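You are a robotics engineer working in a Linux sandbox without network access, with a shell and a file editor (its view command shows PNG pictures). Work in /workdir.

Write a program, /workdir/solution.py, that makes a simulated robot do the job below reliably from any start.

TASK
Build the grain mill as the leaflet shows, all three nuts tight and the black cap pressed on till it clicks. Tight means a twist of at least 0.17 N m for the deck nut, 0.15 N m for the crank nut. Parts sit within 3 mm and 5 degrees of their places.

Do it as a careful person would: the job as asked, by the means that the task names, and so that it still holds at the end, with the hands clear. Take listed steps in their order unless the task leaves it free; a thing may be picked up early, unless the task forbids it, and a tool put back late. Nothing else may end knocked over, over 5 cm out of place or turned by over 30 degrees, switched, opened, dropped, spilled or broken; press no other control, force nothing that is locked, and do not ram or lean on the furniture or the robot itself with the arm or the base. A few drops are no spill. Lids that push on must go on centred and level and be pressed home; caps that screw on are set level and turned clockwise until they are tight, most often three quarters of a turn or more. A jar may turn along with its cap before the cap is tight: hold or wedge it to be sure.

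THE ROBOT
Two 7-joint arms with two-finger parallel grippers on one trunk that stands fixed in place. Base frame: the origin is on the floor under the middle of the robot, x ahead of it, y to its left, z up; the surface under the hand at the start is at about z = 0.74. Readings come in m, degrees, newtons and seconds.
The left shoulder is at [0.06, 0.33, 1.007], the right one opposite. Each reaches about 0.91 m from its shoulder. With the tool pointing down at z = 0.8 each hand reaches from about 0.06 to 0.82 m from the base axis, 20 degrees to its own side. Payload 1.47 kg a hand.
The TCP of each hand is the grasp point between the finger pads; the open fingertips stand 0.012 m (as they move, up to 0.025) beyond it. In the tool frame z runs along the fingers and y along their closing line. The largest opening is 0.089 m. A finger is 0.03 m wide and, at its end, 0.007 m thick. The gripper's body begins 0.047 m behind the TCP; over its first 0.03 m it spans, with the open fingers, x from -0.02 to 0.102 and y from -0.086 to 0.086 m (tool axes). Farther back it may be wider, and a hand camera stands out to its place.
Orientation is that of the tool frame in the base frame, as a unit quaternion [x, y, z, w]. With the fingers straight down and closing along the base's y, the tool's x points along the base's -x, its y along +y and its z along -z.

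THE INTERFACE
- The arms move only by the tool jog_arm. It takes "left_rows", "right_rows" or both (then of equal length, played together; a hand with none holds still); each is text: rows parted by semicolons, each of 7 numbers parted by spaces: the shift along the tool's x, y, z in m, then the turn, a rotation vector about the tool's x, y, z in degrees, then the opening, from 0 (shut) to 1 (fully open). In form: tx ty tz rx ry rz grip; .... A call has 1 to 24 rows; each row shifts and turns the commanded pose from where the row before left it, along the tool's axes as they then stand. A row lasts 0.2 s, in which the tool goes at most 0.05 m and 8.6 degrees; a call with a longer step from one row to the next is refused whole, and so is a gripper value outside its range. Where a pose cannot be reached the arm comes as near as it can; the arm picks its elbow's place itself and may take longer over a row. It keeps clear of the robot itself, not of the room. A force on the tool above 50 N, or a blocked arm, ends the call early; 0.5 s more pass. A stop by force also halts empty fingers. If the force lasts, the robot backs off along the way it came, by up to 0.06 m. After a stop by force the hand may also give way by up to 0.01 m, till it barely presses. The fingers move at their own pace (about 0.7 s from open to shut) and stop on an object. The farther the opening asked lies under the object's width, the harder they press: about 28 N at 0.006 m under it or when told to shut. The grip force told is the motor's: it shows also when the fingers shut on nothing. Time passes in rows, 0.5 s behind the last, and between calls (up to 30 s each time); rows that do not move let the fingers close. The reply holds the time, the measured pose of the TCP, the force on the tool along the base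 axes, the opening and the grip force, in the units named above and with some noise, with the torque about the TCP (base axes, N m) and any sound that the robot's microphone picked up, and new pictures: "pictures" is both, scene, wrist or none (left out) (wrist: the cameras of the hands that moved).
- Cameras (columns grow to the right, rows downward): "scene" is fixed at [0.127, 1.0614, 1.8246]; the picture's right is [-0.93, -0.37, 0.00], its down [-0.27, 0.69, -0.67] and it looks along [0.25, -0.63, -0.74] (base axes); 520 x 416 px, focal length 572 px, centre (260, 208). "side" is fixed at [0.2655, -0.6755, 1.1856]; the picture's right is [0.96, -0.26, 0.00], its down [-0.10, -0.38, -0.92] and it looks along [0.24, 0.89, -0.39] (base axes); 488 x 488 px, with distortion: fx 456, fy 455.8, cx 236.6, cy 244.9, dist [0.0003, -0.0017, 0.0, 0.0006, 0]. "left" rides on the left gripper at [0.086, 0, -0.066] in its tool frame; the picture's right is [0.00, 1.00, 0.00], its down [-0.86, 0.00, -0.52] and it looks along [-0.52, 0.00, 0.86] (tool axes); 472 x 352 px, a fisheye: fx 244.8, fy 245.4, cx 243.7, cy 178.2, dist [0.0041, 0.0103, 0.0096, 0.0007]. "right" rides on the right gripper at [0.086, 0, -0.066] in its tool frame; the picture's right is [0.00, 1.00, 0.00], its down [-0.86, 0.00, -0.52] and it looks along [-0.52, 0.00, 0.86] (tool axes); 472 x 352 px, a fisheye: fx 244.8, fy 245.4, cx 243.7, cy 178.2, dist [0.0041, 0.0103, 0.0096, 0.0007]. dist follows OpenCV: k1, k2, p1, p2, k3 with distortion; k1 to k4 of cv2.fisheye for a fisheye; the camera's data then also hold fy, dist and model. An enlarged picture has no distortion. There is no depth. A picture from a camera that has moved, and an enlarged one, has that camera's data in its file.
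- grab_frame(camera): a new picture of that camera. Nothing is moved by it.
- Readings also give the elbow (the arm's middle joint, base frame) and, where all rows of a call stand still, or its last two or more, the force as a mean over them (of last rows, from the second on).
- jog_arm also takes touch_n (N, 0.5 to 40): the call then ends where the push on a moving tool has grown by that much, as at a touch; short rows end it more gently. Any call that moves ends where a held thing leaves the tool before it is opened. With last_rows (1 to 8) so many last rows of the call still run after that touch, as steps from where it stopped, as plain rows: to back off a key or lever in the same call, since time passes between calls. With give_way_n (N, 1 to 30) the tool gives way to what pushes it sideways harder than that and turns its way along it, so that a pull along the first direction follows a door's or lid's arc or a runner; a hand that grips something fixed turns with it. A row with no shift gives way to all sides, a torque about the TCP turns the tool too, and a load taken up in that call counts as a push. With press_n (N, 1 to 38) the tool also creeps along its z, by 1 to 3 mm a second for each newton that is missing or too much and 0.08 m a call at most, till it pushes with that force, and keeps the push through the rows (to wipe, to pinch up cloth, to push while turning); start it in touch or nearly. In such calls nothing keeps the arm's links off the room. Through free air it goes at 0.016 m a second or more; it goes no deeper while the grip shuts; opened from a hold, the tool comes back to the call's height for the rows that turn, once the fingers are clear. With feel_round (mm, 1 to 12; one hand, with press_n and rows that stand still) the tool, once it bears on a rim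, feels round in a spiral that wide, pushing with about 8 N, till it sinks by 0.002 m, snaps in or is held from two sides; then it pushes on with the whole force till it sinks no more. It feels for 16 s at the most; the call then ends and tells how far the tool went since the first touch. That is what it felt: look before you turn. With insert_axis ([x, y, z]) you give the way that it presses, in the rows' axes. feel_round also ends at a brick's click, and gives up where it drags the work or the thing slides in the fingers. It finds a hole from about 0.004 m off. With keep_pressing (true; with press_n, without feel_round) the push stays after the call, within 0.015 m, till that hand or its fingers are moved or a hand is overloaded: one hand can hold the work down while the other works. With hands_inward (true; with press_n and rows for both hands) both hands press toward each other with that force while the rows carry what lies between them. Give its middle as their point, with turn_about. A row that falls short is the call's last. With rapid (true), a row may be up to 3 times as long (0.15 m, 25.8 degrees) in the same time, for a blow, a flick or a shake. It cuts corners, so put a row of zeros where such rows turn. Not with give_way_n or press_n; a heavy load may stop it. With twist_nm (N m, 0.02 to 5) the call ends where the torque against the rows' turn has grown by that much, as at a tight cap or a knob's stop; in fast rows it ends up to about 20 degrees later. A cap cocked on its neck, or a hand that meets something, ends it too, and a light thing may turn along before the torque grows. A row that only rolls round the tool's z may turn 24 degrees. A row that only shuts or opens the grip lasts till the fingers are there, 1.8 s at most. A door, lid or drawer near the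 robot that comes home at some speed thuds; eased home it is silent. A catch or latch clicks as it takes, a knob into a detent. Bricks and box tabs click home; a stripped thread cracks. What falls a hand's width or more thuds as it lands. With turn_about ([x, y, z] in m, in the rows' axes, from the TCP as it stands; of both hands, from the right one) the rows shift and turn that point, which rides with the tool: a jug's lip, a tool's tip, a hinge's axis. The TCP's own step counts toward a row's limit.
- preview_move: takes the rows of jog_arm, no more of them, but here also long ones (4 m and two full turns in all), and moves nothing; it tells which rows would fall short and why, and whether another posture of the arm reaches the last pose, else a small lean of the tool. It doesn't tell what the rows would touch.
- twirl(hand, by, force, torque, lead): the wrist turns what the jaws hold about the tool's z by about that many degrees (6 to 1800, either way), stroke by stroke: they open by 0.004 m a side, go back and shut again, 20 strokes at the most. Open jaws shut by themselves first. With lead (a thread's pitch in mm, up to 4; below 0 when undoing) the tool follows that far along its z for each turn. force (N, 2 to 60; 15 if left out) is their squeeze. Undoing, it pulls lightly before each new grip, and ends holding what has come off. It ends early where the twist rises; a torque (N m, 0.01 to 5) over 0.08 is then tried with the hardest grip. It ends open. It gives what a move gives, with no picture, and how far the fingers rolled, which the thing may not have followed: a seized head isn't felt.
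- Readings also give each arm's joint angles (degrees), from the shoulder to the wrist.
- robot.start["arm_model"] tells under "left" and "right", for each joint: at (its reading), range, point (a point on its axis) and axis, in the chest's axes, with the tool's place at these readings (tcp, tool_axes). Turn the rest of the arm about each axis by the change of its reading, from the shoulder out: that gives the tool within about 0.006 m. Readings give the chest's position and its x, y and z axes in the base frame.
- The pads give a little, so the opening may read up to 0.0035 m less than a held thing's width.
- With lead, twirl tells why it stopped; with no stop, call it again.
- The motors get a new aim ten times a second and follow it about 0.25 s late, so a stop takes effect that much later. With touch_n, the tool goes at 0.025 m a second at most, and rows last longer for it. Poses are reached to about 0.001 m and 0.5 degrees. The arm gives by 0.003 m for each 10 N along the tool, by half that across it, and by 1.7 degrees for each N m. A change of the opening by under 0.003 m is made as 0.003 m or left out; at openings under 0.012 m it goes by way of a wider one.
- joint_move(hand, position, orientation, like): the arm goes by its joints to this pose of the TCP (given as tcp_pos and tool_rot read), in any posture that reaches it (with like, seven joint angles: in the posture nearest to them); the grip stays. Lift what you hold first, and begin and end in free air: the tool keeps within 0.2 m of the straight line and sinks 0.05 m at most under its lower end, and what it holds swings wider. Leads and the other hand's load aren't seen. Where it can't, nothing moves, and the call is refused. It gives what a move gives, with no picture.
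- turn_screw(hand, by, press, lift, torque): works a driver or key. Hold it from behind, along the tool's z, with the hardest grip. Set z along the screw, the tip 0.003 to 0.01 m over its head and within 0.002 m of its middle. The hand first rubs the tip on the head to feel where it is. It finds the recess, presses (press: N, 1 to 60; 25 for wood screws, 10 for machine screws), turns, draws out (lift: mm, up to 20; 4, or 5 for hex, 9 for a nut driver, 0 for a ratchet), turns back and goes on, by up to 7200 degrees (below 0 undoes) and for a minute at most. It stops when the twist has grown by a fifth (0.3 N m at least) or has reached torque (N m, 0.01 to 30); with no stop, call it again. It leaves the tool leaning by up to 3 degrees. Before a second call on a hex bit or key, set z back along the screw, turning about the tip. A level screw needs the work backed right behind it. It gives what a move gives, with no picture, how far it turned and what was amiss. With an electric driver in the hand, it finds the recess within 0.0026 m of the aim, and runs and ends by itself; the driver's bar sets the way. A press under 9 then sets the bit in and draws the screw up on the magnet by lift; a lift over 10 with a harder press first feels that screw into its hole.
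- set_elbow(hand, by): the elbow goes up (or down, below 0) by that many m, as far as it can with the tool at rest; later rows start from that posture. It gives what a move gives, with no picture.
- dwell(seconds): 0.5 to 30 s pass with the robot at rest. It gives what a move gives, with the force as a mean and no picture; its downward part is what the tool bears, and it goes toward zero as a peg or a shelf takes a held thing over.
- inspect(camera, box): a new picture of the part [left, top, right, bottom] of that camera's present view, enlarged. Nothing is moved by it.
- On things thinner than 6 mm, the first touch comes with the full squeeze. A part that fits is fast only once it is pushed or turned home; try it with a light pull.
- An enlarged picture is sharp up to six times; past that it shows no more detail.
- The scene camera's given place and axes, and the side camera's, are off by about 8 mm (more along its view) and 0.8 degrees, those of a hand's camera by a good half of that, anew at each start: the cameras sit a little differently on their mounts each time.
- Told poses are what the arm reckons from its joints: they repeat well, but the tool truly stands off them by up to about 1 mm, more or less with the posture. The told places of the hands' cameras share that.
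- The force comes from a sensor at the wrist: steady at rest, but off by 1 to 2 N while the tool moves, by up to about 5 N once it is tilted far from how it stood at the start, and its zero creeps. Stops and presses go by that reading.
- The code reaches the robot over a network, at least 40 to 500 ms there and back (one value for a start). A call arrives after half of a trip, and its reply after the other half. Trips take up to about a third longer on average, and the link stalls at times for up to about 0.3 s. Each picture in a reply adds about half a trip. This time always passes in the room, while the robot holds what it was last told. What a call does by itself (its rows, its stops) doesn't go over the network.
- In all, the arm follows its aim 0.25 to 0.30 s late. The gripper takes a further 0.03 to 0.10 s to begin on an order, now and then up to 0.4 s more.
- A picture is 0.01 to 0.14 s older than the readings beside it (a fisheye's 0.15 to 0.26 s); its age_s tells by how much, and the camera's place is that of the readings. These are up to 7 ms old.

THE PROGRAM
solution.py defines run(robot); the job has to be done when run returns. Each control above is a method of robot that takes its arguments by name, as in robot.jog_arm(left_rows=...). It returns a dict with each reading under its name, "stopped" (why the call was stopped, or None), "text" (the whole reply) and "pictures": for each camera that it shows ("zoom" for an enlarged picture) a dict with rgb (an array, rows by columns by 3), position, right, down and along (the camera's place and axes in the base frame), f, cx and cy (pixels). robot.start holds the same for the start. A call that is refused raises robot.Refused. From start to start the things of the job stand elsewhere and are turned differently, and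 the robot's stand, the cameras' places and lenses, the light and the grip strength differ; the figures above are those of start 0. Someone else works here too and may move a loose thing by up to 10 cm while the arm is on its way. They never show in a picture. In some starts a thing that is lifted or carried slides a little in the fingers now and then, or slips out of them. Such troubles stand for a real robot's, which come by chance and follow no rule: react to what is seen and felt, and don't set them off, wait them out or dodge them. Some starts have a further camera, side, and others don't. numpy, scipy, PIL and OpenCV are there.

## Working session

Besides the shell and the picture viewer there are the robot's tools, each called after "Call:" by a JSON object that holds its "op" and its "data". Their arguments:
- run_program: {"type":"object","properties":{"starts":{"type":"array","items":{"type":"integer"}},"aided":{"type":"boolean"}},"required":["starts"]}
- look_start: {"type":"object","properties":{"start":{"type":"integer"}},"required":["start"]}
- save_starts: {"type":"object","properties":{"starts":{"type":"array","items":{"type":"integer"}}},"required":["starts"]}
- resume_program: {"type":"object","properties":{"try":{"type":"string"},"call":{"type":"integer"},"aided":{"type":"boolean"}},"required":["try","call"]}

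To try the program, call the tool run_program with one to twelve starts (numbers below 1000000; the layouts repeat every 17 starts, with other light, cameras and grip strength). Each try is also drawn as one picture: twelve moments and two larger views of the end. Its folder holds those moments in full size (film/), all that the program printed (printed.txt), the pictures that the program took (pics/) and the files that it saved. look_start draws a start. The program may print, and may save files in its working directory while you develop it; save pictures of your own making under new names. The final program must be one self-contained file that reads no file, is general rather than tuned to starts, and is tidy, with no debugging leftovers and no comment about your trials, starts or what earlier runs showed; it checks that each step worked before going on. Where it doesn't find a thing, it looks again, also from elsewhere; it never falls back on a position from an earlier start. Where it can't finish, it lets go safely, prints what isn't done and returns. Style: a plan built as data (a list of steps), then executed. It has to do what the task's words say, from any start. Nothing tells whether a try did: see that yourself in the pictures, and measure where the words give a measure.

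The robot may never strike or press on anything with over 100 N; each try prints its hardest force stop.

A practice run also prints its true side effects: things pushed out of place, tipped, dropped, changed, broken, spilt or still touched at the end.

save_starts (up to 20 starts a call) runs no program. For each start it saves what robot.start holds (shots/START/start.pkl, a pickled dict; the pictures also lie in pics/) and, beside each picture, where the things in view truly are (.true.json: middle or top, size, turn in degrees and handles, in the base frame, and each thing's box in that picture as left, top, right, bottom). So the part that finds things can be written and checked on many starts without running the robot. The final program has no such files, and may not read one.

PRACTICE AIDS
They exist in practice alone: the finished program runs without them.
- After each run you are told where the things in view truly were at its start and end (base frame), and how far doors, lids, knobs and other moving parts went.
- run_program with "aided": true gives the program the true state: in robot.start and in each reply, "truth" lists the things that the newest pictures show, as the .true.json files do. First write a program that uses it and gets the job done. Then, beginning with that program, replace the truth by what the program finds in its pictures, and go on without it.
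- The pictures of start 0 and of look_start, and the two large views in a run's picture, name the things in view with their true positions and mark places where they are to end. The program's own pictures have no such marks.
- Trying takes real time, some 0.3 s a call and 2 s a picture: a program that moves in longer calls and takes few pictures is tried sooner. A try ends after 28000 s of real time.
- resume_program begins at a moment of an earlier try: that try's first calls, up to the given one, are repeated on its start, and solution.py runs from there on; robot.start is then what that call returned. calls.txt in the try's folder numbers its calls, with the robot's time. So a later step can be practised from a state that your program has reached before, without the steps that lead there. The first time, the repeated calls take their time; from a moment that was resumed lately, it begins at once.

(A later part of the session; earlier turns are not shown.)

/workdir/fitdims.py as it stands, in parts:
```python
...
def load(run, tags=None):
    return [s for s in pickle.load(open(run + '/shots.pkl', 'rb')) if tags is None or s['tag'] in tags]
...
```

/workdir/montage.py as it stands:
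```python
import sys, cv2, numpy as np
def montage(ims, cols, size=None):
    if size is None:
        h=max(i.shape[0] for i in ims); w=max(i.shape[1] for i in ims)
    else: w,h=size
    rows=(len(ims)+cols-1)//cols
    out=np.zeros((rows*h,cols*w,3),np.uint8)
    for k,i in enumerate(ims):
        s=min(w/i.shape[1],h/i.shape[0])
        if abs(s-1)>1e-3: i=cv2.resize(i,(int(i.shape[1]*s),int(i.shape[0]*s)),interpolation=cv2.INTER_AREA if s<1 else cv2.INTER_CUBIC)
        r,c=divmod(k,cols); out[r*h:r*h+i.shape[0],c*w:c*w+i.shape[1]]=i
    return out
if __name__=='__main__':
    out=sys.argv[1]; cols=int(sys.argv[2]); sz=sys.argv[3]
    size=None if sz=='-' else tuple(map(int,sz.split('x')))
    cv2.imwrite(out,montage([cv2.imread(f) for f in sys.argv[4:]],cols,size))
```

```bash
cd /workdir && cat src/e_arm.py src/f_plan.py src/g_bench.py
```

```text
# ----------------------------------------------------------------------------
# One arm: reach, moves and pictures
# ----------------------------------------------------------------------------

UPPER_ARM, FOREARM, WRIST_OFFSET, WRIST_TO_TCP = 297.7, 351.2, 76.0, 247.0
ROWS_A_CALL = 24


class Trouble(Exception):
    """A step did not go as it should."""


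def tool_pose(position, bearing, lean=0.0):
    """Fingers down, the camera toward the bearing, and the fingertips swung that way by the lean."""
    return frame(position, (0, 0, bearing)) @ spin(y=-lean) @ spin(x=180)


def bearing_of(tool):
    return math.degrees(math.atan2(tool[0, 1], -tool[1, 1]))


class Arm:
    def __init__(self, robot, side):
        self.robot, self.side = robot, side
        self.outward = 1 if side == 'left' else -1
        start = robot.start
        self.shoulder = 1000 * (np.array(start['chest position']) + start['arm_model'][side]['point'][0])
        self.lens = start['pictures'][side]
        self.frame_size = np.array(self.lens['rgb'].shape[1::-1])
        self.note(start)
        self.aim, self.opening = self.pose, FULL_OPENING
        self.mount = inverse(self.pose) @ told_pose(self.lens)
        self.mount_error = np.eye(4)
        self.held, self.in_hand = None, None

    def note(self, reply):
        """Takes over this arm's readings."""
        self.reply = reply
        self.pose = frame(1000 * np.array(reply[f'{self.side}_tcp_pos']))
        self.pose[:3, :3] = Rotation.from_quat(reply[f'{self.side}_tool_rot']).as_matrix()
        self.force = np.array(reply[f'{self.side}_contact_force'])
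        self.torque = np.array(reply[f'{self.side}_ft_torque'])
        self.width = 1000 * reply[f'{self.side}_gripper_width']
        self.joints = reply[f'{self.side}_joint angles']

    # Reach

    def azimuth(self, pose):
        x, y, _ = pose[:3, 3] - self.shoulder
        return math.degrees(math.atan2(y, x))

    def posture(self, tools):
        """Wrist distance and joint angles with the elbow up, for a stack of tool poses."""
        along = tools[..., :3, 2]
        foot = tools[..., :3, 3] - WRIST_TO_TCP * along - self.shoulder
        offset = unit(foot * [1, 1, 0])
        for _ in range(6):
            wrist = foot - WRIST_OFFSET * offset
            span = norm(wrist)
            level = unit(wrist * [1, 1, 0])
            rise = np.arcsin(wrist[..., 2] / span)
            bend_low = np.arccos(np.clip((span ** 2 + FOREARM ** 2 - UPPER_ARM ** 2) / (2 * span * FOREARM), -1, 1))
            bend_high = np.arccos(np.clip((span ** 2 - FOREARM ** 2 + UPPER_ARM ** 2) / (2 * span * UPPER_ARM), -1, 1))
            pitch = (rise - bend_low - math.radians(12.75))[..., None]
            forearm, above = level * np.cos(pitch) + UP * np.sin(pitch), UP * np.cos(pitch) - level * np.sin(pitch)
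            offset = unit(forearm - along * np.sum(forearm * along, -1, keepdims=True))
        mirror = -self.outward
        joints = np.degrees([
            mirror * np.arctan2(level[..., 1], level[..., 0]),
            math.radians(79.84) - rise - bend_high,
            0 * span,
            math.radians(22.9) + bend_low + bend_high,
            mirror * np.arctan2(np.sum(along * np.cross(UP, level), -1), -np.sum(along * above, -1)),
            np.arccos(np.clip(np.sum(forearm * along, -1), -1, 1)),
            mirror * np.arctan2(-np.sum(offset * tools[..., :3, 1], -1), np.sum(offset * tools[..., :3, 0], -1))])
        return span, joints

    def strain(self, tools):
        """0 for poses that suit the arm, more near its limits, and infinite beyond them."""
        span, joints = self.posture(np.asarray(tools))
        slack = np.array([(644 - span) / 45, (span - 200) / 100, (165 - np.abs(joints[6])) / 30,
                          (joints[5] - 12) / 25, (115 - np.abs(joints[4])) / 60])
        return np.where(slack.min(0) < 0, np.inf, np.sum(np.maximum(1 - slack, 0) ** 2, 0))

    # Moves

    def line(self, start, end, step=45.0, turn=8.0):
        """Poses along a straight move; the wrist rolls the way that keeps it within its range."""
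        first, last = (self.azimuth(p) + wrap(bearing_of(p) - self.azimuth(p)) for p in (start, end))
        unturned = spin(z=-first) @ start
        rest = rotation_vector(inverse(unturned) @ spin(z=-last) @ end)
        way = end[:3, 3] - start[:3, 3]
        count = max(1, math.ceil(norm(way) / step), math.ceil((abs(last - first) + norm(rest)) / turn))
        poses = []
        for part in np.arange(1, count + 1) / count:
            pose = spin(z=first + part * (last - first)) @ unturned @ frame(turn=part * rest)
            pose[:3, 3] = start[:3, 3] + part * way
            poses.append(pose)
        return poses

    def rows(self, poses, openings):
        steps = [inverse(a) @ b for a, b in zip([self.aim] + poses, poses)]
        return '; '.join(' '.join(f'{v:.6f}' for v in (*s[:3, 3] / 1000, *rotation_vector(s), o / FULL_OPENING))
                         for s, o in zip(steps, openings))

    def follow(self, poses, openings=None, **options):
        """Jogs through the poses. Returns why it stopped early, or None."""
        openings = openings or [self.opening] * len(poses)
        for first in range(0, len(poses), ROWS_A_CALL):
            part = slice(first, first + ROWS_A_CALL)
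            reply = self.robot.jog_arm(**{f'{self.side}_rows': self.rows(poses[part], openings[part])}, **options)
            self.note(reply)
            self.aim, self.opening = poses[part][-1], openings[part][-1]
            reason = reply['stopped'] or next((key for key in reply if 'out of reach' in key), None)
            if reason:
                self.aim = self.pose
                return reason
        return None

    def route(self, *targets, step=45.0):
        return [pose for start, end in zip((self.aim,) + targets, targets) for pose in self.line(start, end, step)]

    def move(self, *targets, step=45.0, **options):
        return self.follow(self.route(*targets, step=step), **options)

    def settle(self, target, within=0.3):
        """Aims anew, in free air, till the readings agree with the target."""
        for _ in range(4):
            miss = change_between(self.pose, target)
            if norm(miss[:3]) < within and norm(miss[3:]) < within:
                break
            self.aim = self.pose
            self.move(target, target, step=15)

    def within_reach(self, pose):
        """The pose, drawn toward the shoulder if the arm cannot stretch that far."""
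        inward = unit((self.shoulder - pose[:3, 3]) * [1, 1, 0])
        while self.posture(pose)[0] > 642:
            pose = moved(pose, 2 * inward)
        return pose

    def jaws(self, opening):
        self.follow([self.aim], [float(np.clip(opening, 0, FULL_OPENING))])

    def wait(self, seconds=0.5):
        self.note(self.robot.dwell(seconds=seconds))

    def unwind(self, target):
        """Goes to the pose by its joints, into the plain elbow-up posture."""
        self.note(self.robot.joint_move(hand=self.side, position=list(target[:3, 3] / 1000),
                                        orientation=list(Rotation.from_matrix(target[:3, :3]).as_quat()),
                                        like=[float(j) for j in self.posture(target)[1]]))
        self.aim = target

    # Pictures

    def camera_pose(self, tool):
        return tool @ self.mount @ self.mount_error

    def fisheye_pixels(self, tool, points):
        rays = apply(inverse(self.camera_pose(tool)), points)
        off = np.hypot(rays[:, 0], rays[:, 1])
        angle = np.arctan2(off, rays[:, 2])
        bent = angle * (1 + sum(k * angle ** (2 * i + 2) for i, k in enumerate(self.lens['dist'])))
        return rays[:, :2] * (bent / np.maximum(off, 1e-9))[:, None] * [self.lens['f'], self.lens['fy']] \
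            + [self.lens['cx'], self.lens['cy']]

    def would_see(self, tool, points):
        """Which points the camera would see past the fingers and what they hold."""
        pixels = self.fisheye_pixels(tool, points)
        bodies = [(finger_shape(round(self.opening)), tool)] + ([(self.held.shape, tool @ self.in_hand)] if self.held else [])
        return np.all((pixels > 10) & (pixels < self.frame_size - 10), 1) & ~hidden(points, self.camera_pose(tool)[:3, 3], bodies)

    def picture(self, points, most=300):
        """An enlarged picture that takes in these points."""
        pixels, size = self.fisheye_pixels(self.pose, points), self.frame_size
        low, high = np.clip(pixels.min(0), 0, size), np.clip(pixels.max(0), 0, size)
        side = int(np.clip((high - low).max() + 12, 78, most))
        corner = np.clip((low + high - side) / 2, 0, size - side).astype(int)
        reply = self.robot.inspect(camera=self.side, box=[int(v) for v in (*corner, *(corner + side))])
        return View(reply['pictures']['zoom'], self.mount_error, self.pose, self.width)

    def pose_to_see(self, point, bearing, lean, distance, above=5.0):
        """The tool pose that has the point at this distance, so many degrees off the lens axis, away from the fingers."""
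        tool = tool_pose((0, 0, 0), bearing, lean)
        ray = distance * np.array([0, -math.sin(math.radians(above)), math.cos(math.radians(above))])
        return moved(tool, np.asarray(point) - apply(tool @ self.mount, ray))


# ----------------------------------------------------------------------------
# The plan
# ----------------------------------------------------------------------------

ALL_ROUND = tuple(range(0, 360, 15))
ENDWISE = (0, 180)
CROSSWISE = (90, 270)
FOURFOLD = ENDWISE + CROSSWISE


@dataclass(frozen=True)
class Grip:
    """A way to hold a part, in its own frame."""
    width: float
    low: float                  # height of the pads' lowest corner
    bearings: tuple = ALL_ROUND
    at: tuple = (0, 0)
    broad: bool = False         # the pads lie on faces, and not along a line
    spare: float = 12.0         # opening beyond the width on the way in
    leans: tuple = (0, 10, 20, 30, 40, 50)
    cost: float = 0.0

    def tool(self, bearing, lean):
        """The tool's pose in the part's frame."""
        tip = finger_reach(self.width)
        touch = (0, 0, tip - 10) if self.broad else (-14 * math.sqrt(min(lean / 40, 1)), 0, tip)
        tool = tool_pose((0, 0, 0), bearing, lean)
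        x, y, _ = apply(tool, touch)
        return moved(tool, (self.at[0] - x, self.at[1] - y, self.low - apply(tool, (-PAD_HALF_WIDTH, 0, tip))[2]))


PANEL_GRIPS = [Grip(7.8, 50, ENDWISE, broad=True), Grip(85.6, 58, CROSSWISE, broad=True, cost=1.5)]

GRIPS = {
    'plain panel': PANEL_GRIPS,
    'notched panel': PANEL_GRIPS,
    'drawer': [Grip(7.7, 45, ENDWISE, (0, -37.15), broad=True), Grip(73, 52, CROSSWISE, (0, -37.15), cost=2)],
    'bridge': [Grip(22, 2, ENDWISE, broad=True), Grip(22, 12.5, cost=1)],
    'spindle': [Grip(7.8, 75, FOURFOLD, broad=True, spare=20)],
    'gap ring': [Grip(21, 1)],
    'cone burr': [Grip(29.5, 9)],
    'deck': [Grip(39, 1, ENDWISE, (0, 40.5 * s), spare=10) for s in (-1, 1)]
            + [Grip(39, 1, CROSSWISE, (40.5 * s, 0), spare=10) for s in (-1, 1)],
    'ring burr': [Grip(58, 19)],
    'deck nut': [Grip(22.4, 2, leans=(0, 10, 20, 30))],
    'hopper': [Grip(27, 32, (340, 0, 20, 160, 180, 200))],
    'sleeve': [Grip(17.9, 34)],
    'crank': [Grip(11.7, 1.5, ENDWISE, (32, 0), broad=True), Grip(6.9, 20, at=(72.3, 0), broad=True, cost=1)],
    'crank nut': [Grip(25.4, 2, leans=(0, 10, 20, 30))],
    'crank grip': [Grip(25, 8)],
    'cap': [Grip(16, 2)],
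}


@dataclass(frozen=True)
class Step:
    """A part comes down onto its guide, to its place in the guide's frame."""
    name: str
    kind: str
    guide: str
    place: tuple
    turns: tuple = ALL_ROUND    # the headings, against the guide's, that are as good as each other
    slide: float = 0.0          # how far above its place it may be let go, to slide home in its guide
    finish: str = 'let go'


PLAN = [
    Step('back panel', 'plain panel', 'base', (0, 48, 17), ENDWISE, slide=50),
    Step('left panel', 'notched panel', 'base', (-48, 0, 17), CROSSWISE, slide=50),
    Step('right panel', 'notched panel', 'base', (48, 0, 17), CROSSWISE, slide=50),
    Step('drawer', 'drawer', 'base', (0, -14.2, 17), (0,), slide=30),
    Step('bridge', 'bridge', 'base', (0, 0, 51.5), ENDWISE, slide=15),
    Step('spindle', 'spindle', 'bridge', (0, 0, 2), FOURFOLD),
    Step('gap ring', 'gap ring', 'spindle', (0, 0, 21), slide=45),
    Step('cone burr', 'cone burr', 'spindle', (0, 0, 28), FOURFOLD, slide=35),
    Step('deck', 'deck', 'base', (0, 0, 93), ENDWISE, slide=16),
    Step('ring burr', 'ring burr', 'deck', (0, 0, -6), slide=10),
    Step('front deck nut', 'deck nut', 'base', (-48, -48, 105), finish='screw'),
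    Step('back deck nut', 'deck nut', 'base', (48, 48, 105), finish='screw'),
    Step('hopper', 'hopper', 'ring burr', (0, 0, 18), ENDWISE),
    Step('sleeve', 'sleeve', 'spindle', (0, 0, 49), slide=20),
    Step('crank', 'crank', 'spindle', (0, 0, 99), (0,)),
    Step('crank nut', 'crank nut', 'spindle', (0, 0, 111), finish='screw'),
    Step('crank grip', 'crank grip', 'crank', (72.3, 0, 12)),
    Step('cap', 'cap', 'crank', (72.3, 0, 42), finish='press'),
]


# ----------------------------------------------------------------------------
# What is where, and the ways between
# ----------------------------------------------------------------------------

TABLE_BODY = Shape([Box((250, 1100), 900, (TABLE - 50, TABLE))], pitch=500), np.eye(4)


@dataclass(eq=False)
class Thing:
    kind: str
    pose: np.ndarray

    @property
    def shape(self):
        return SHAPES[self.kind]

    @property
    def body(self):
        return self.shape, self.pose

    @property
    def middle(self):
        return apply(self.pose, self.shape.middle)


def raised(pose, height):
    return moved(pose, UP * height)


def upright(pose):
    return frame(pose[:3, 3], (0, 0, heading(pose)))


class Bench:
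    """The things on the table, the mill as far as it is built, and the two arms."""

    def __init__(self, robot):
        self.arms = [Arm(robot, side) for side in ('left', 'right')]
        self.loose, self.mill, self.walls = [], {}, []

    def bodies(self, but=None):
        return [thing.body for thing in (*self.loose, *self.mill.values()) if thing is not but]

    def obstacles(self, but=None):
        return self.bodies(but) + self.walls

    # Ways

    def gap(self, arm, tool, opening, reach=12.0):
        """The least gap between the hand, with what it holds, and all else."""
        bodies = hand_bodies(tool, opening)
        if arm.held:
            bodies.append((arm.held.shape, tool @ arm.in_hand))
        others = self.obstacles() + [TABLE_BODY]
        return min(clearance(body, others, reach) for body in bodies)

    def travel(self, arm, target, opening=None):
        """Goes up as far as needed, across, and down to the target."""
        opening = arm.opening if opening is None else opening
        arm.aim = start = arm.pose

        def gap(pose):
            return self.gap(arm, pose, max(opening, arm.opening), 16)

        ends = [(pose[:3, 3], gap(pose) - 1) for pose in (start, target)]
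        tight = min(3, *(least for _, least in ends))

        def wanted(pose):
            return min(15, *(least + 0.2 * norm((pose[:3, 3] - place)[:2]) for place, least in ends))

        for height in np.arange(max(start[2, 3], target[2, 3]), TABLE + 500, 25):
            corners = [raised(pose, height - pose[2, 3]) for pose in (start, target)]
            across = [arm.within_reach(pose) for pose in corners[:1] + arm.line(*corners, step=30)]
            up, down = arm.line(start, across[0], step=30), arm.line(across[-1], target, step=30)
            if all(gap(pose) >= wanted(pose) for pose in across) and all(gap(pose) >= tight for pose in up + down):
                break
        else:
            raise Trouble('no free way for the hand')
        poses = arm.route(*up, *across[1:], *down, target)
        reason = arm.follow(poses, [opening] * len(poses))
        if reason:
            raise Trouble(f'the arm was stopped on its way: {reason}')

    def park(self, arm):
        target = tool_pose((400, 480 * arm.outward, 1090), 0, 5)
        if norm(arm.pose[:3, 3] - target[:3, 3]) > 5:
            if arm.pose[2, 3] < 1020:
                self.travel(arm, arm.within_reach(raised(arm.pose, 1060 - arm.pose[2, 3])))
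            arm.unwind(target)

    def take_turn(self, arm):
        """Gets the other arm out of this one's way."""
        self.park(self.other(arm))

    def other(self, arm):
        return self.arms[self.arms[0] is arm]

    def nearer_arm(self, point):
        return self.arms[int(point[1] < 0)]

    # The first look round

    def overview(self, arm, spot, bearing=0.0, distance=450.0):
        """A picture of the table round this spot, from high above."""
        point = np.array([*spot, TABLE])
        far = norm((point - arm.shoulder)[:2]) > 560
        self.travel(arm, arm.within_reach(arm.pose_to_see(point, bearing, 30 if far else 15, distance, 14)))
        camera = arm.camera_pose(arm.pose)
        square = apply(inverse(camera), point) + 0.445 * distance * np.array([(1, 0, 0), (-1, 0, 0), (0, 1, 0), (0, -1, 0)])
        return arm.picture(apply(camera, square))

    def survey(self):
        """Looks the table over, finds the base, calibrates both hand cameras on it and finds the parts."""
        views = []
        for arm in self.arms:
            arm.unwind(tool_pose((400, 480 * arm.outward, 1090), 0, 5))
        for arm, (outer, inner) in zip(self.arms, ((490, 200), (-380, -90))):
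            self.take_turn(arm)
            views += [(arm, self.overview(arm, spot)) for spot in ((480, outer), (730, outer), (730, inner), (480, inner))]
        masks = [paint_masks(view) for _, view in views]
        self.walls = [slab for (_, view), mask in zip(views, masks) for slab in leaflets(view, mask)]
        seen = [sighting for (_, view), mask in zip(views, masks) for sighting in sightings('base', view, mask)]
        self.mill['base'] = Thing('base', max(seen, key=lambda sighting: sighting.score).pose)
        for arm in reversed(self.arms):
            self.calibrate(arm)
        for arm, view in views:
            view.pose = view.told @ arm.mount_error
        self.adopt([sighting for (_, view), mask in zip(views, masks) for kind in STOCK
                    for sighting in sightings(kind, view, mask)], STOCK)

    def calibrate(self, arm):
        self.take_turn(arm)
        base = self.mill['base']
        views, fits = [], []
        for turn, lean in ((-100, 0), (-45, 25), (45, 25), (100, 0)):
            def cost(choice):
                off_turn, off_lean, above = choice
                tool = arm.pose_to_see(base.middle, arm.azimuth(base.pose) + turn + off_turn, lean + off_lean, 280, above)
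                return arm.strain(tool) + abs(off_turn) / 40 + abs(off_lean) / 15 + abs(above - 8) / 20 \
                    + 10 * (tool[2, 3] < TABLE + 195), tool
            choices = itertools.product((-30, -15, 0, 15, 30), (-20, -10, 0, 10, 20, 30), (0, 8, 16))
            self.travel(arm, min(map(cost, choices), key=lambda entry: entry[0])[1])
            view = arm.picture(apply(base.pose, 1.1 * base.shape.corners))
            pose, score = best_shift(*base.body, view, grid(25, 1.2), 3)
            if score > 0.4:
                views.append(view)
                fits.append(fit_edges(base.shape, pose, view, belief([10, 10, 10, 2, 2, 3]), widths=(6, 5, 4, 3, 2, 1.5, 1, 1)))
        if len(fits) < 3:
            raise Trouble('the base is not where it was seen')
        arm.mount_error, pose, _ = solve_mount(views, fits, base.pose)
        base.pose = upright(pose)

    def adopt(self, seen, wanted):
        """Takes the best sightings as things, so many of each kind as wanted. Those far from the base count for less."""
        wanted = dict(wanted)

        def worth(sighting):
            away = norm(sighting.pose[:2, 3] - self.mill['base'].pose[:2, 3])
            return sighting.score * math.exp(-(max(away - 400, 0) / 250) ** 2)

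        for sighting in sorted(seen, key=worth, reverse=True):
            body = SHAPES[sighting.kind], sighting.pose
            if worth(sighting) > 0.3 and wanted.get(sighting.kind) and not any(overlap(body, other) for other in self.bodies()):
                wanted[sighting.kind] -= 1
                self.loose += [Thing(kind, sighting.pose @ frame(at))
                               for kind, at in MADE_OF.get(sighting.kind, [(sighting.kind, (0, 0, 0))])]
```

```bash
cd /workdir && cat src/h_work.py build.py dev.py ov.py
```

```text
# ----------------------------------------------------------------------------
# Fetching a part and putting it in its place
# ----------------------------------------------------------------------------

# How far each part of the mill may stand off where it was thought: shifts, then turns, about its origin.
PLAY = {
    'base': (2, 2, 1, 0.1, 0.1, 0.5),
    'spindle': (0.4, 0.4, 0.3, 2, 2, 6),
    'crank': (1.5, 1.5, 0.4, 1, 1, 6),
}
SOME_PLAY = (0.8, 0.8, 0.3, 0.5, 0.5, 2)


@dataclass
class Choice:
    """Which hand takes a part, how, and which way round the part goes in."""
    arm: Arm
    grip: Grip
    hold: np.ndarray            # the tool's pose in the part's frame
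    turn: float
    slide: float


class Fitter(Bench):

    # Looking closely

    def look(self, arm, thing, prior, reach=4.0, turns=(0,), focus=None):
        """Fits the thing to a new picture. Returns the fit, or None if it is not there."""
        view = arm.picture(apply(thing.pose, thing.shape.sparse if focus is None else focus))
        bodies = self.bodies(but=thing)
        if arm.held and arm.held is not thing:
            bodies.append((arm.held.shape, view.tool @ arm.in_hand))
        scale = view.scale(thing.middle)
        slack = int(np.clip(round(0.6 / scale), 1, 5))
        axes = arm.pose[:3, [0, 2]] if thing is arm.held else np.eye(3)[:, :2]
        pose, _ = max((best_shift(thing.shape, thing.pose @ spin(z=turn), view, grid(reach, slack * scale, axes), slack, bodies)
                       for turn in turns), key=lambda entry: entry[1])
        anchor = frame(thing.pose[:3, 3], rotation_vector(pose))
        fit = fit_edges(thing.shape, pose, view, prior, bodies, (1.5 * slack + 1,) * 3 + (slack + 0.5, 2, 1.5, 1, 1), anchor)
        return fit if fit.support > 0.35 else None

    def locate(self, arm, thing, reach, any_heading=False):
        """Measures a loose thing anew. Returns whether it was there."""
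        period = 90 if thing.kind == 'spindle' else LOOKS.get(thing.kind, (None, 180))[1]
        turns = np.arange(-45, 45, 6) if any_heading and period == 90 else (0, -3, 3) if period else (0,)
        spread = {'deck': (8, 8, 8, 6, 6, 5), 'spindle': (4, 4, 0.5, 2, 2, 8)}.get(thing.kind, (8, 8, 0.6, 0.1, 0.1, 8))
        if 'panel' in thing.kind:
            spread = (8, 8, 0.6, 3, 0.2, 3)
        fit = self.look(arm, thing, belief(spread, thing.pose), reach, turns)
        if fit:
            thing.pose = fit.pose
        return fit is not None

    def measure_hold(self, arm):
        """Measures how the held part sits in the hand."""
        part = arm.held
        part.pose = arm.pose @ arm.in_hand
        pivot = apply(arm.pose, (0, 0, finger_reach(arm.width) - 6)) - part.pose[:3, 3]
        fit = self.look(arm, part, belief((1.0, 0.5, 1.0, 1, 2, 1), arm.pose, pivot), 3)
        if not fit:
            raise Trouble(f'the {part.kind} is not in the hand as it should be')
        part.pose, arm.in_hand = fit.pose, inverse(arm.pose) @ fit.pose

    def measure_mill(self, arm, *names):
        """Measures the base, which takes all that is built along, and then these parts."""
        for name in dict.fromkeys(('base', *names)):
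            thing = self.mill[name]
            turns = (0, -6, 6, -12, 12) if name in ('spindle', 'crank') else (0,)
            fit = self.look(arm, thing, belief(PLAY.get(name, SOME_PLAY)), 4, turns)
            if not fit:
                raise Trouble(f'the {name} is not where it should be')
            change = fit.pose @ inverse(thing.pose)
            for part in self.mill.values() if name == 'base' else [thing]:
                part.pose = change @ part.pose

    # Choosing a way

    def seat(self, step, turn):
        return self.mill[step.guide].pose @ frame(step.place, (0, 0, turn))

    def clear_height(self, shape, pose, others, gap=5.0):
        """How far above this pose the shape is clear of the others, from there on up."""
        return next((h + 2 for h in range(150, -1, -2) if clearance((shape, pose @ shift(z=h)), others, gap + 1) < gap), 0)

    def can_take(self, thing, grip, hold):
        others = self.obstacles(but=thing) + [TABLE_BODY]
        opening = min(grip.width + grip.spare, FULL_OPENING)
        return all(clearance(body, others, 5) > (0.3 if height == 0 else 3) and clearance(body, [thing.body], 3) > 0.5
                   for height in (0, 10, 25, 50, 80) for body in hand_bodies(raised(thing.pose @ hold, height), opening))

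    def lowest_release(self, tool, grip, hover):
        """How far above this pose the hand has to stop, to come down and open without touching the mill."""
        others = self.obstacles()

        def free(height):
            return all(clearance(body, others, 3) > 0.8 for opening in (grip.width, min(grip.width + 6, FULL_OPENING))
                       for body in hand_bodies(raised(tool, height), opening))

        blocked = next((height for height in range(5 * (hover // 5 + 1), -1, -5) if not free(height)), None)
        return 0 if blocked is None else next((blocked + up for up in range(1, 5) if free(blocked + up)), blocked + 5)

    def choose(self, step, thing):
        """The hand and grip that suit both where the part lies and where it goes."""
        seats = np.array([self.seat(step, turn) for turn in step.turns])
        hover = self.clear_height(thing.shape, seats[0], [part.body for part in self.mill.values()])
        options = []
        for arm, grip in itertools.product(self.arms, GRIPS[thing.kind]):
            for lean in grip.leans:
                holds = np.array([grip.tool(bearing, lean) for bearing in grip.bearings])
                takes, puts = thing.pose @ holds, seats[:, None] @ holds
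                costs = np.maximum(arm.strain(takes), arm.strain(raised(takes, 40))) + grip.cost + lean / 60 \
                    + np.maximum(arm.strain(puts), arm.strain(raised(puts, hover))) \
                    + np.maximum(-arm.outward * thing.pose[1, 3] - 50, 0) / 200 \
                    + (np.abs(arm.posture(takes)[1][6]) + np.abs(arm.posture(puts)[1][6])) / 600
                options += [(costs[t, b], arm, grip, holds[b], t) for t, b in np.argwhere(np.isfinite(costs))]
        best, best_cost, known = None, np.inf, {}
        for cost, arm, grip, hold, t in sorted(options, key=lambda option: option[0]):
            if cost >= best_cost:
                break
            take, put = ('take', *np.round(hold, 2).flat), ('put', *np.round(seats[t] @ hold, 2).flat)
            if take not in known:
                known[take] = self.can_take(thing, grip, hold)
            if known[take] and put not in known:
                known[put] = self.lowest_release(seats[t] @ hold, grip, hover)
            if known[take] and known[put] <= step.slide and cost + known[put] / 25 < best_cost:
                best, best_cost = Choice(arm, grip, hold, step.turns[t], known[put]), cost + known[put] / 25
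        if not best:
            raise Trouble(f'no hand can take the {thing.kind} to its place')
        return best

    # Fetching

    def fetch(self, step):
        thing = min((t for t in self.loose if t.kind == step.kind), key=lambda t: t.pose[0, 3])
        choice = self.choose(step, thing)
        arm = choice.arm
        self.take_turn(arm)
        take = thing.pose @ choice.hold
        rise = max(apply(thing.pose, thing.shape.corners)[:, 2].max() - thing.pose[2, 3] - choice.grip.low, 0) + 8
        self.travel(arm, arm.within_reach(raised(take, rise + 15) @ shift(z=-50)), FULL_OPENING)
        if not self.locate(arm, thing, 8, any_heading=True):
            raise Trouble(f'the {thing.kind} is gone')
        if thing.kind in ('spindle', 'cone burr'):
            choice = self.choose(step, thing)
            arm = choice.arm
            self.take_turn(arm)
        self.grasp(thing, choice, rise)
        return choice

    def grasp(self, thing, choice, rise):
        arm, grip = choice.arm, choice.grip
        self.travel(arm, raised(thing.pose @ choice.hold, rise), min(grip.width + grip.spare, FULL_OPENING))
        if not self.locate(arm, thing, 4):
            raise Trouble(f'the {thing.kind} is gone')
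        take = thing.pose @ choice.hold
        arm.settle(raised(take, rise))
        if arm.move(raised(arm.aim, -rise), step=10, touch_n=5):
            raise Trouble(f'the fingers met something on their way to the {thing.kind}')
        arm.jaws(max(grip.width - 10, 0))
        if abs(arm.width + 1.5 - grip.width) > 4:
            raise Trouble(f'the fingers missed the {thing.kind}')
        self.loose.remove(thing)
        arm.held, arm.in_hand = thing, inverse(arm.pose) @ thing.pose
        lift = self.clear_height(thing.shape, thing.pose, self.bodies()) + 10
        arm.move(raised(arm.aim, min(lift, 30)), step=8)
        self.travel(arm, arm.within_reach(raised(take, max(lift, 30))))
        self.measure_hold(arm)

    # Placing

    def viewpoint(self, arm, near, guide):
        """A pose near this one from which the camera sees the base and the guide well."""
        points = [apply(thing.pose, thing.shape.sparse[::max(len(thing.shape.sparse) // 60, 1)])
                  for thing in (self.mill['base'], guide)]
        level = spin(z=bearing_of(near))

        def cost(offset):
            tool = moved(near, apply(level, offset))
            if not np.isfinite(arm.strain(tool)) or self.gap(arm, tool, arm.opening, 6) < 3:
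                return np.inf
            return norm(np.array(offset)) / 500 - sum(min(arm.would_see(tool, some).mean(), 0.6) for some in points)

        return moved(near, apply(level, min(itertools.product((0, -40, -80, -120), (0, -70, 70), (0, 40, 80)), key=cost)))

    def line_up(self, step, choice):
        """Brings the held part straight above its place. Returns how far above."""
        arm, guide = choice.arm, self.mill[step.guide]
        hover = self.clear_height(arm.held.shape, self.seat(step, choice.turn), [part.body for part in self.mill.values()])

        def above(extra=0.0):
            return self.seat(step, choice.turn) @ shift(z=hover + extra) @ inverse(arm.in_hand)

        self.travel(arm, self.viewpoint(arm, above(8), guide))
        self.measure_mill(arm, step.guide)
        self.travel(arm, above())
        self.measure_hold(arm)
        arm.settle(above())
        return hover

    def height_over(self, arm, seat):
        """How far the held part is above its place."""
        return (inverse(seat) @ arm.pose @ arm.in_hand)[2, 3]

    def lower(self, arm, seat, height, force=4.0):
        """Lowers the held part along the seat's axis to this height, or till it touches."""
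        return arm.move(moved(arm.aim, seat[:3, 2] * (height - self.height_over(arm, seat))), step=8, touch_n=force)

    def work_in(self, arm, seat, height):
        """Lowers the held part to this height. Where it meets a rim, it tries again a little to each side in turn."""
        tries = [(0, 0)] + [(r * math.cos(a), r * math.sin(a)) for r, count in ((0.7, 6), (1.4, 10), (2.1, 14))
                            for a in 2 * np.pi * samples(count)]
        centre, stuck_at, attempt = seat, np.inf, 0
        while attempt < len(tries):
            self.lower(arm, seat, height - (2 if height == 0 else 0))
            reached = self.height_over(arm, seat)
            if reached < height + 1.3:
                return
            if reached < stuck_at - 2:
                centre, stuck_at, attempt = centre @ shift(*tries[attempt]), reached, 0
            attempt += 1
            arm.move(moved(arm.aim, seat[:3, 2] * 2), step=4)
            if attempt < len(tries):
                arm.settle(centre @ shift(*tries[attempt], reached + 2) @ inverse(arm.in_hand))
        raise Trouble(f'the {arm.held.kind} does not go in')

    def let_go(self, step, choice):
        arm, part = choice.arm, choice.arm.held
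        arm.jaws(choice.grip.width + 6)
        arm.held = None
        part.pose = self.seat(step, step.turns[0])
        self.mill[step.name] = part
        rise = next(h for h in range(10, 200, 5) if self.gap(arm, raised(arm.aim, h), arm.opening, 12) > 8
                    and clearance((finger_shape(round(arm.opening)), raised(arm.aim, h)), [part.body]) > 8)
        arm.move(arm.within_reach(raised(arm.aim, rise)), step=15)

    def check(self, step, arm):
        """Looks whether the part sits in its place."""
        part = self.mill[step.name]
        self.travel(arm, self.viewpoint(arm, arm.within_reach(raised(arm.pose, 20)), part), FULL_OPENING)
        self.measure_mill(arm)
        fit = self.look(arm, part, belief((2, 2, 2, 2, 2, 4)), 3)
        if not fit or norm(change_between(self.seat(step, step.turns[0]), fit.pose)[:3]) > 2.8:
            raise Trouble(f'the {step.name} does not sit in its place')

    def fit_part(self, step):
        choice = self.fetch(step)
        self.line_up(step, choice)
        self.work_in(choice.arm, self.seat(step, choice.turn), choice.slide)
        self.let_go(step, choice)
        self.check(step, choice.arm)
"""build.py LAST [RUN K] [extra.py]: development build"""
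import sys, glob, base64, zlib, pickle
a = sys.argv[1:]; extra = [x for x in a if x.endswith('.py')]; a = [x for x in a if x not in extra]
src = ''.join(open(f).read() for f in sorted(glob.glob('src/[a-y]_*.py')) if 'v0' not in f)
state = None
if len(a) > 1:
    raw = open(f'runs/{a[1]}/state_{a[2]}.pkl', 'rb').read(); state = base64.b64encode(zlib.compress(raw)).decode(); print('resume at call', pickle.loads(raw)['n'])
if 'class Builder' not in src: src += '\nBuilder = Fitter\n'
open('solution.py', 'w').write(src + open('dev.py').read() + f'STATE = {state!r}\nLAST = {a[0]}\n' + ''.join(open(x).read() for x in extra))


# development aids (not in the final program)
import builtins, pickle, time, os, base64, zlib, traceback
LOG = open('log.txt', 'w')
def fmt(x):
    if isinstance(x, np.ndarray) and x.shape == (4, 4): return '<%.1f %.1f %.1f|%s>' % (*x[:3, 3], ' '.join('%.1f' % v for v in (heading(x), tilt(x))))
    if isinstance(x, np.ndarray): return '[' + ' '.join('%.1f' % v for v in x.ravel()) + ']'
    return '%.2f' % x if isinstance(x, float) else str(x)
def log(*a): builtins.print(*map(fmt, a), file=LOG, flush=True)
class Counted:
    def __init__(self, robot, n=0): self._r, self.n, self.start, self.Refused = robot, n, robot.start, robot.Refused
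    def __getattr__(self, name):
        def call(**k):
            r = getattr(self._r, name)(**k); self.n += 1; self.last = r
            odd = [l[:160] for l in r['text'].split('\n') if l.strip() and not l.startswith(('left_', 'right_', 'clock', 'chest', 'truth', 'left joints', 'right joints')) and 'as much as was asked' not in l and name != 'inspect']
            if odd: log('   #%d' % self.n, name, *odd)
            return r
        return call
def wrapm(cls, name, before=None, after=None):
    f = getattr(cls, name, None)
    if f is None: return
    def g(self, *a, **k):
        c = before(self, *a, **k) if before else None
        r = f(self, *a, **k)
        if after: after(self, r, c, *a, **k)
        return r
    setattr(cls, name, g)
LASTFIT = [None]
_fit_edges = fit_edges
def fit_edges(shape, pose, view, prior, bodies=(), *a, **k):
    f = _fit_edges(shape, pose, view, prior, bodies, *a, **k); LASTFIT[0] = (shape, f, view, bodies); return f
def overlay(tag):
    shape, f, view, bodies = LASTFIT[0]
    im = np.clip(255 * (view.rgb[:, :, ::-1] / 255.) ** 0.7, 0, 255).astype(np.uint8).copy()
    pts, _, _ = visible_edges(shape, f.pose, view, bodies, 500)
    for p in view.project(apply(f.pose, pts)): cv2.circle(im, tuple(np.round(p * 4).astype(int)), 3, (0, 255, 255), -1, cv2.LINE_AA, 2)
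    im = im[::-1, ::-1].copy(); cv2.putText(im, tag, (3, 14), 0, .5, (0, 0, 255), 1)
    cv2.imwrite('o%s.jpg' % tag.replace(' ', '_'), im)
def _look(self, r, c, arm, thing, *a, **k):
    f = LASTFIT[0][1]; overlay('%04d %s' % (arm.robot.n, thing.kind))
    log('  #%d look' % arm.robot.n, arm.side[0], thing.kind + ('*' if thing is arm.held else ''), 'sup %.2f len %d' % (f.support, f.length), 'd', change_between(thing.pose, f.pose))
wrapm(Fitter, 'look', after=_look)
wrapm(Fitter, 'choose', lambda *a: time.process_time(), lambda s, r, c, step, thing: log('  choose', r.arm.side, 'w', r.grip.width, 'lean %.0f' % (180 - tilt(r.hold)), 'bearing %.0f -> %.0f' % (bearing_of(thing.pose @ r.hold), bearing_of(s.seat(step, r.turn) @ r.hold)), 'slide', r.slide, '%.1fs' % (time.process_time() - c)))
wrapm(Fitter, 'lower', after=lambda s, r, c, arm, seat, h, *a, **k: log('  #%d lower' % arm.robot.n, 'to', float(h), 'at', (inverse(seat) @ arm.pose @ arm.in_hand)[:3, 3], 'F', arm.force, bool(r)))
wrapm(Arm, 'jaws', after=lambda s, r, c, o: log('  #%d jaws %.1f -> %.1f' % (s.robot.n, o, s.width), 'F', s.force, 'elbow off %.0f' % np.abs(wrap(np.array(s.joints) - s.posture(s.pose)[1])).max()))
def dump(bench, k):
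    d = dict(n=bench.arms[0].robot.n, k=k, loose=[(t.kind, t.pose) for t in bench.loose], mill={n: (t.kind, t.pose) for n, t in bench.mill.items()},
             walls=[(s.low, s.high, p) for s, p in bench.walls],
             arms=[{a: ({**b, 'rgb': None} if a == 'lens' else b) for a, b in vars(arm).items() if a not in ('robot', 'reply')} for arm in bench.arms])
    pickle.dump(d, open('state_%d.pkl' % k, 'wb'))
def restore(robot, blob):
    d = pickle.loads(zlib.decompress(base64.b64decode(blob))); robot.n = d['n']
    b = Builder.__new__(Builder); b.arms = []
    for v in d['arms']:
        a = Arm.__new__(Arm); vars(a).update(v); a.robot = robot; b.arms.append(a)
    b.loose = [Thing(*t) for t in d['loose']]; b.mill = {n: Thing(*t) for n, t in d['mill'].items()}
    b.walls = [(Shape([Box(*zip(lo, hi))], pitch=12), p) for lo, hi, p in d['walls']]
    return b, d['k']
def run(robot):
    robot = Counted(robot)
    if STATE: bench, first = restore(robot, STATE)
    else:
        bench, first = Builder(robot), 0; bench.survey(); log('survey', *[t.kind for t in bench.loose], '%.0fs' % time.process_time())
    try:
        for k, step in list(enumerate(PLAN))[first:LAST]:
            dump(bench, k); log('STEP', k, step.name, '#%d' % robot.n, 'cpu %.0f' % time.process_time())
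            bench.fit_part(step)
        dump(bench, min(LAST, len(PLAN))); log('END', '#%d' % robot.n)
        if 'extra' in globals(): extra(bench, robot)
    except Exception as e:
        log(traceback.format_exc()[-900:]); print('FAILED', repr(e)[:150])
"""ov.py RUN FROM TO [cols size]: montage of overlays"""
import sys, glob, cv2
from montage import montage
r, a, b = sys.argv[1], int(sys.argv[2]), int(sys.argv[3]); cols = int(sys.argv[4]) if len(sys.argv) > 4 else 4; size = int(sys.argv[5]) if len(sys.argv) > 5 else 400
fs = [f for f in sorted(glob.glob(f'runs/{r}/o*.jpg')) if a <= int(f.split('/')[-1][1:5]) <= b]
cv2.imwrite('v/m.png', montage([cv2.imread(f) for f in fs], min(cols, len(fs)), (size, size)))
```

```bash
cd /workdir && ls runs/014_start0 | head -50; cat runs/014_start0/log.txt | cut -c1-200 | tail -40; cat runs/014_start0/printed.txt | head; python -c "
import json;d=json.load(open('shots/0/pics/000_scene.true.json'));print(json.dumps(d)[:2500])"
```

```text
calls.txt
film
film.png
log.txt
o0039_plain_panel.jpg
o0041_plain_panel.jpg
o0047_plain_panel.jpg
o0050_base.jpg
o0052_plain_panel.jpg
pics
printed.txt
solution.py
state_0.pkl
  #150 lower to -2.00 at [0.6 -0.5 1.8] F [-0.1 -0.4 0.9] True
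   #156 jog_arm {'touch_n': 4.0} stopped in row 1 (left hand): the force on the tool changed by as much as was asked; the c ["left joints allow a turn about the tool's z of: [130.0, -250.0]"]
  #156 lower to -2.00 at [1.2 -0.2 3.1] F [0.0 0.5 0.0] True
   #162 jog_arm {'touch_n': 4.0} stopped in row 1 (left hand): the force on the tool changed by as much as was asked; the c ["left joints allow a turn about the tool's z of: [130.0, -250.0]"]
  #162 lower to -2.00 at [1.3 -0.3 4.6] F [-1.4 0.0 0.9] True
   #168 jog_arm {'touch_n': 4.0} stopped in row 1 (left hand): the force on the tool changed by as much as was asked; the c ["left joints allow a turn about the tool's z of: [130.0, -250.0]"]
  #168 lower to -2.00 at [1.1 -0.2 5.8] F [-1.6 0.0 0.5] True
   #174 jog_arm {'touch_n': 4.0} stopped in row 2 (left hand): the force on the tool changed by as much as was asked; the c ["left joints allow a turn about the tool's z of: [130.0, -250.0]"]
  #174 lower to -2.00 at [0.8 -0.3 7.2] F [-1.3 0.3 -0.1] True
   #180 jog_arm {'touch_n': 4.0} stopped in row 2 (left hand): the force on the tool changed by as much as was asked; the c ["left joints allow a turn about the tool's z of: [130.0, -250.0]"]
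  #180 lower to -2.00 at [0.0 0.1 9.5] F [-1.5 -0.5 0.4] True
   #186 jog_arm {'touch_n': 4.0} stopped in row 2 (left hand): the force on the tool changed by as much as was asked; the c ["left joints allow a turn about the tool's z of: [130.0, -250.0]"]
  #186 lower to -2.00 at [-0.0 0.0 11.8] F [-1.1 -0.4 -0.3] True
   #192 jog_arm {'touch_n': 4.0} stopped in row 2 (left hand): the force on the tool changed by as much as was asked; the c ["left joints allow a turn about the tool's z of: [130.0, -250.0]"]
  #192 lower to -2.00 at [0.2 -0.1 13.9] F [0.0 -0.8 -0.6] True
   #198 jog_arm {'touch_n': 4.0} stopped in row 2 (left hand): the force on the tool changed by as much as was asked; the c ["left joints allow a turn about the tool's z of: [130.0, -250.0]"]
  #198 lower to -2.00 at [0.3 -0.5 16.5] F [0.1 -0.9 0.1] True
   #204 jog_arm {'touch_n': 4.0} stopped in row 2 (left hand): the force on the tool changed by as much as was asked; the c ["left joints allow a turn about the tool's z of: [130.0, -250.0]"]
  #204 lower to -2.00 at [0.1 -0.6 19.4] F [1.4 -1.2 -0.8] True
   #210 jog_arm {'touch_n': 4.0} stopped in row 2 (left hand): the force on the tool changed by as much as was asked; the c ["left joints allow a turn about the tool's z of: [130.0, -250.0]"]
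  #210 lower to -2.00 at [0.4 -0.2 22.1] F [0.6 -0.8 -0.6] True
   #216 jog_arm {'touch_n': 4.0} stopped in row 4 (left hand): the force on the tool changed by as much as was asked; the c ["left joints allow a turn about the tool's z of: [130.0, -260.0]"]
  #216 lower to -2.00 at [0.1 -0.5 1.7] F [0.5 0.1 0.0] True
   #222 jog_arm {'touch_n': 4.0} stopped in row 1 (left hand): the force on the tool changed by as much as was asked; the c ["left joints allow a turn about the tool's z of: [130.0, -260.0]"]
  #222 lower to -2.00 at [0.9 -0.8 1.6] F [1.0 0.1 -0.1] True
   #228 jog_arm {'touch_n': 4.0} stopped in row 1 (left hand): the force on the tool changed by as much as was asked; the c ["left joints allow a turn about the tool's z of: [130.0, -260.0]"]
  #228 lower to -2.00 at [1.1 -0.9 1.5] F [1.2 0.2 0.5] True
   #234 jog_arm {'touch_n': 4.0} stopped in row 1 (left hand): the force on the tool changed by as much as was asked; the c ["left joints allow a turn about the tool's z of: [130.0, -250.0]"]
  #234 lower to -2.00 at [1.2 -0.5 2.7] F [0.7 2.5 -1.2] True
Traceback (most recent call last):
  File "solution.py", line 1455, in run
    bench.fit_part(step)
    ~~~~~~~~~~~~~~^^^^^^
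  File "solution.py", line 1382, in fit_part
    self.work_in(choice.arm, self.seat(step, choice.turn), choice.slide)
    ~~~~~~~~~~~~^^^^^^^^^^^^^^^^^^^^^^^^^^^^^^^^^^^^^^^^^^^^^^^^^^^^^^^^
  File "solution.py", line 1358, in work_in
    raise Trouble(f'the {arm.held.kind} does not go in')
<run_path>.Trouble: the plain panel does not go in

FAILED Trouble('the plain panel does not go in')
{"time_s": 0.0, "things": [{"name": "mill base", "centre": [0.616, 0.151, 0.798], "size": [0.15, 0.15, 0.117], "yaw": -87.0, "tilt": 0, "foot_top_z": [0.74, 0.857], "box": [182, 147, 257, 224]}, {"name": "notched side panel", "centre": [0.671, 0.506, 0.783], "size": [0.086, 0.008, 0.074], "yaw": -103.0, "tilt": 0, "foot_top_z": [0.746, 0.82], "box": [110, 264, 146, 312]}, {"name": "plain back panel", "centre": [0.706, 0.497, 0.783], "size": [0.086, 0.008, 0.074], "yaw": -103.0, "tilt": 0, "foot_top_z": [0.746, 0.82], "box": [98, 257, 132, 303]}, {"name": "notched side panel", "centre": [0.741, 0.489, 0.783], "size": [0.086, 0.008, 0.074], "yaw": -103.0, "tilt": 0, "foot_top_z": [0.746, 0.82], "box": [86, 249, 120, 296]}, {"name": "meal drawer", "centre": [0.607, 0.352, 0.776], "size": [0.074, 0.113, 0.072], "yaw": -90.0, "tilt": 0, "foot_top_z": [0.74, 0.812], "box": [159, 230, 211, 273]}, {"name": "spindle bridge", "centre": [0.431, 0.245, 0.75], "size": [0.104, 0.022, 0.02], "yaw": 53.0, "tilt": 0, "foot_top_z": [0.74, 0.76], "box": [254, 231, 295, 255]}, {"name": "square spindle", "centre": [0.666, 0.027, 0.806], "size": [0.016, 0.016, 0.122], "yaw": -73.0, "tilt": 0, "foot_top_z": [0.745, 0.867], "box": [219, 126, 226, 158]}, {"name": "gap ring", "centre": [0.563, -0.106, 0.743], "size": [0.021, 0.02, 0.007], "yaw": 7.0, "tilt": 0, "foot_top_z": [0.74, 0.747]}, {"name": "cone burr",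 "centre": [0.431, -0.184, 0.75], "size": [0.034, 0.034, 0.021], "yaw": 45.0, "tilt": 0, "foot_top_z": [0.74, 0.761], "box": [322, 128, 334, 140]}, {"name": "bearing sleeve", "centre": [0.658, -0.203, 0.765], "size": [0.018, 0.017, 0.05], "yaw": -119.0, "tilt": 0, "foot_top_z": [0.74, 0.79], "box": [254, 99, 260, 116]}, {"name": "mill deck", "centre": [0.482, 0.528, 0.754], "size": [0.12, 0.12, 0.012], "yaw": 148.0, "tilt": 8, "foot_top_z": [0.74, 0.769], "box": [164, 295, 243, 371]}, {"name": "ring burr", "centre": [0.575, 0.008, 0.753], "size": [0.058, 0.058, 0.027], "yaw": 25.0, "tilt": 0, "foot_top_z": [0.74, 0.767], "box": [246, 152, 267, 172]}, {"name": "copper hopper", "centre": [0.702, -0.088, 0.762], "size": [0.094, 0.094, 0.044], "yaw": -90.0, "tilt": 0, "foot_top_z": [0.74, 0.784], "box": [211, 112, 244, 138]}, {"name": "mill crank", "centre": [0.558, -0.166, 0.766], "size": [0.092, 0.022, 0.052], "yaw": 24.0, "tilt": 0, "foot_top_z": [0.74, 0.792], "box": [269, 115, 300, 132]}, {"name": "crank grip", "centre": [0.462, -0.007, 0.755], "size": [0.025, 0.024, 0.03],
```

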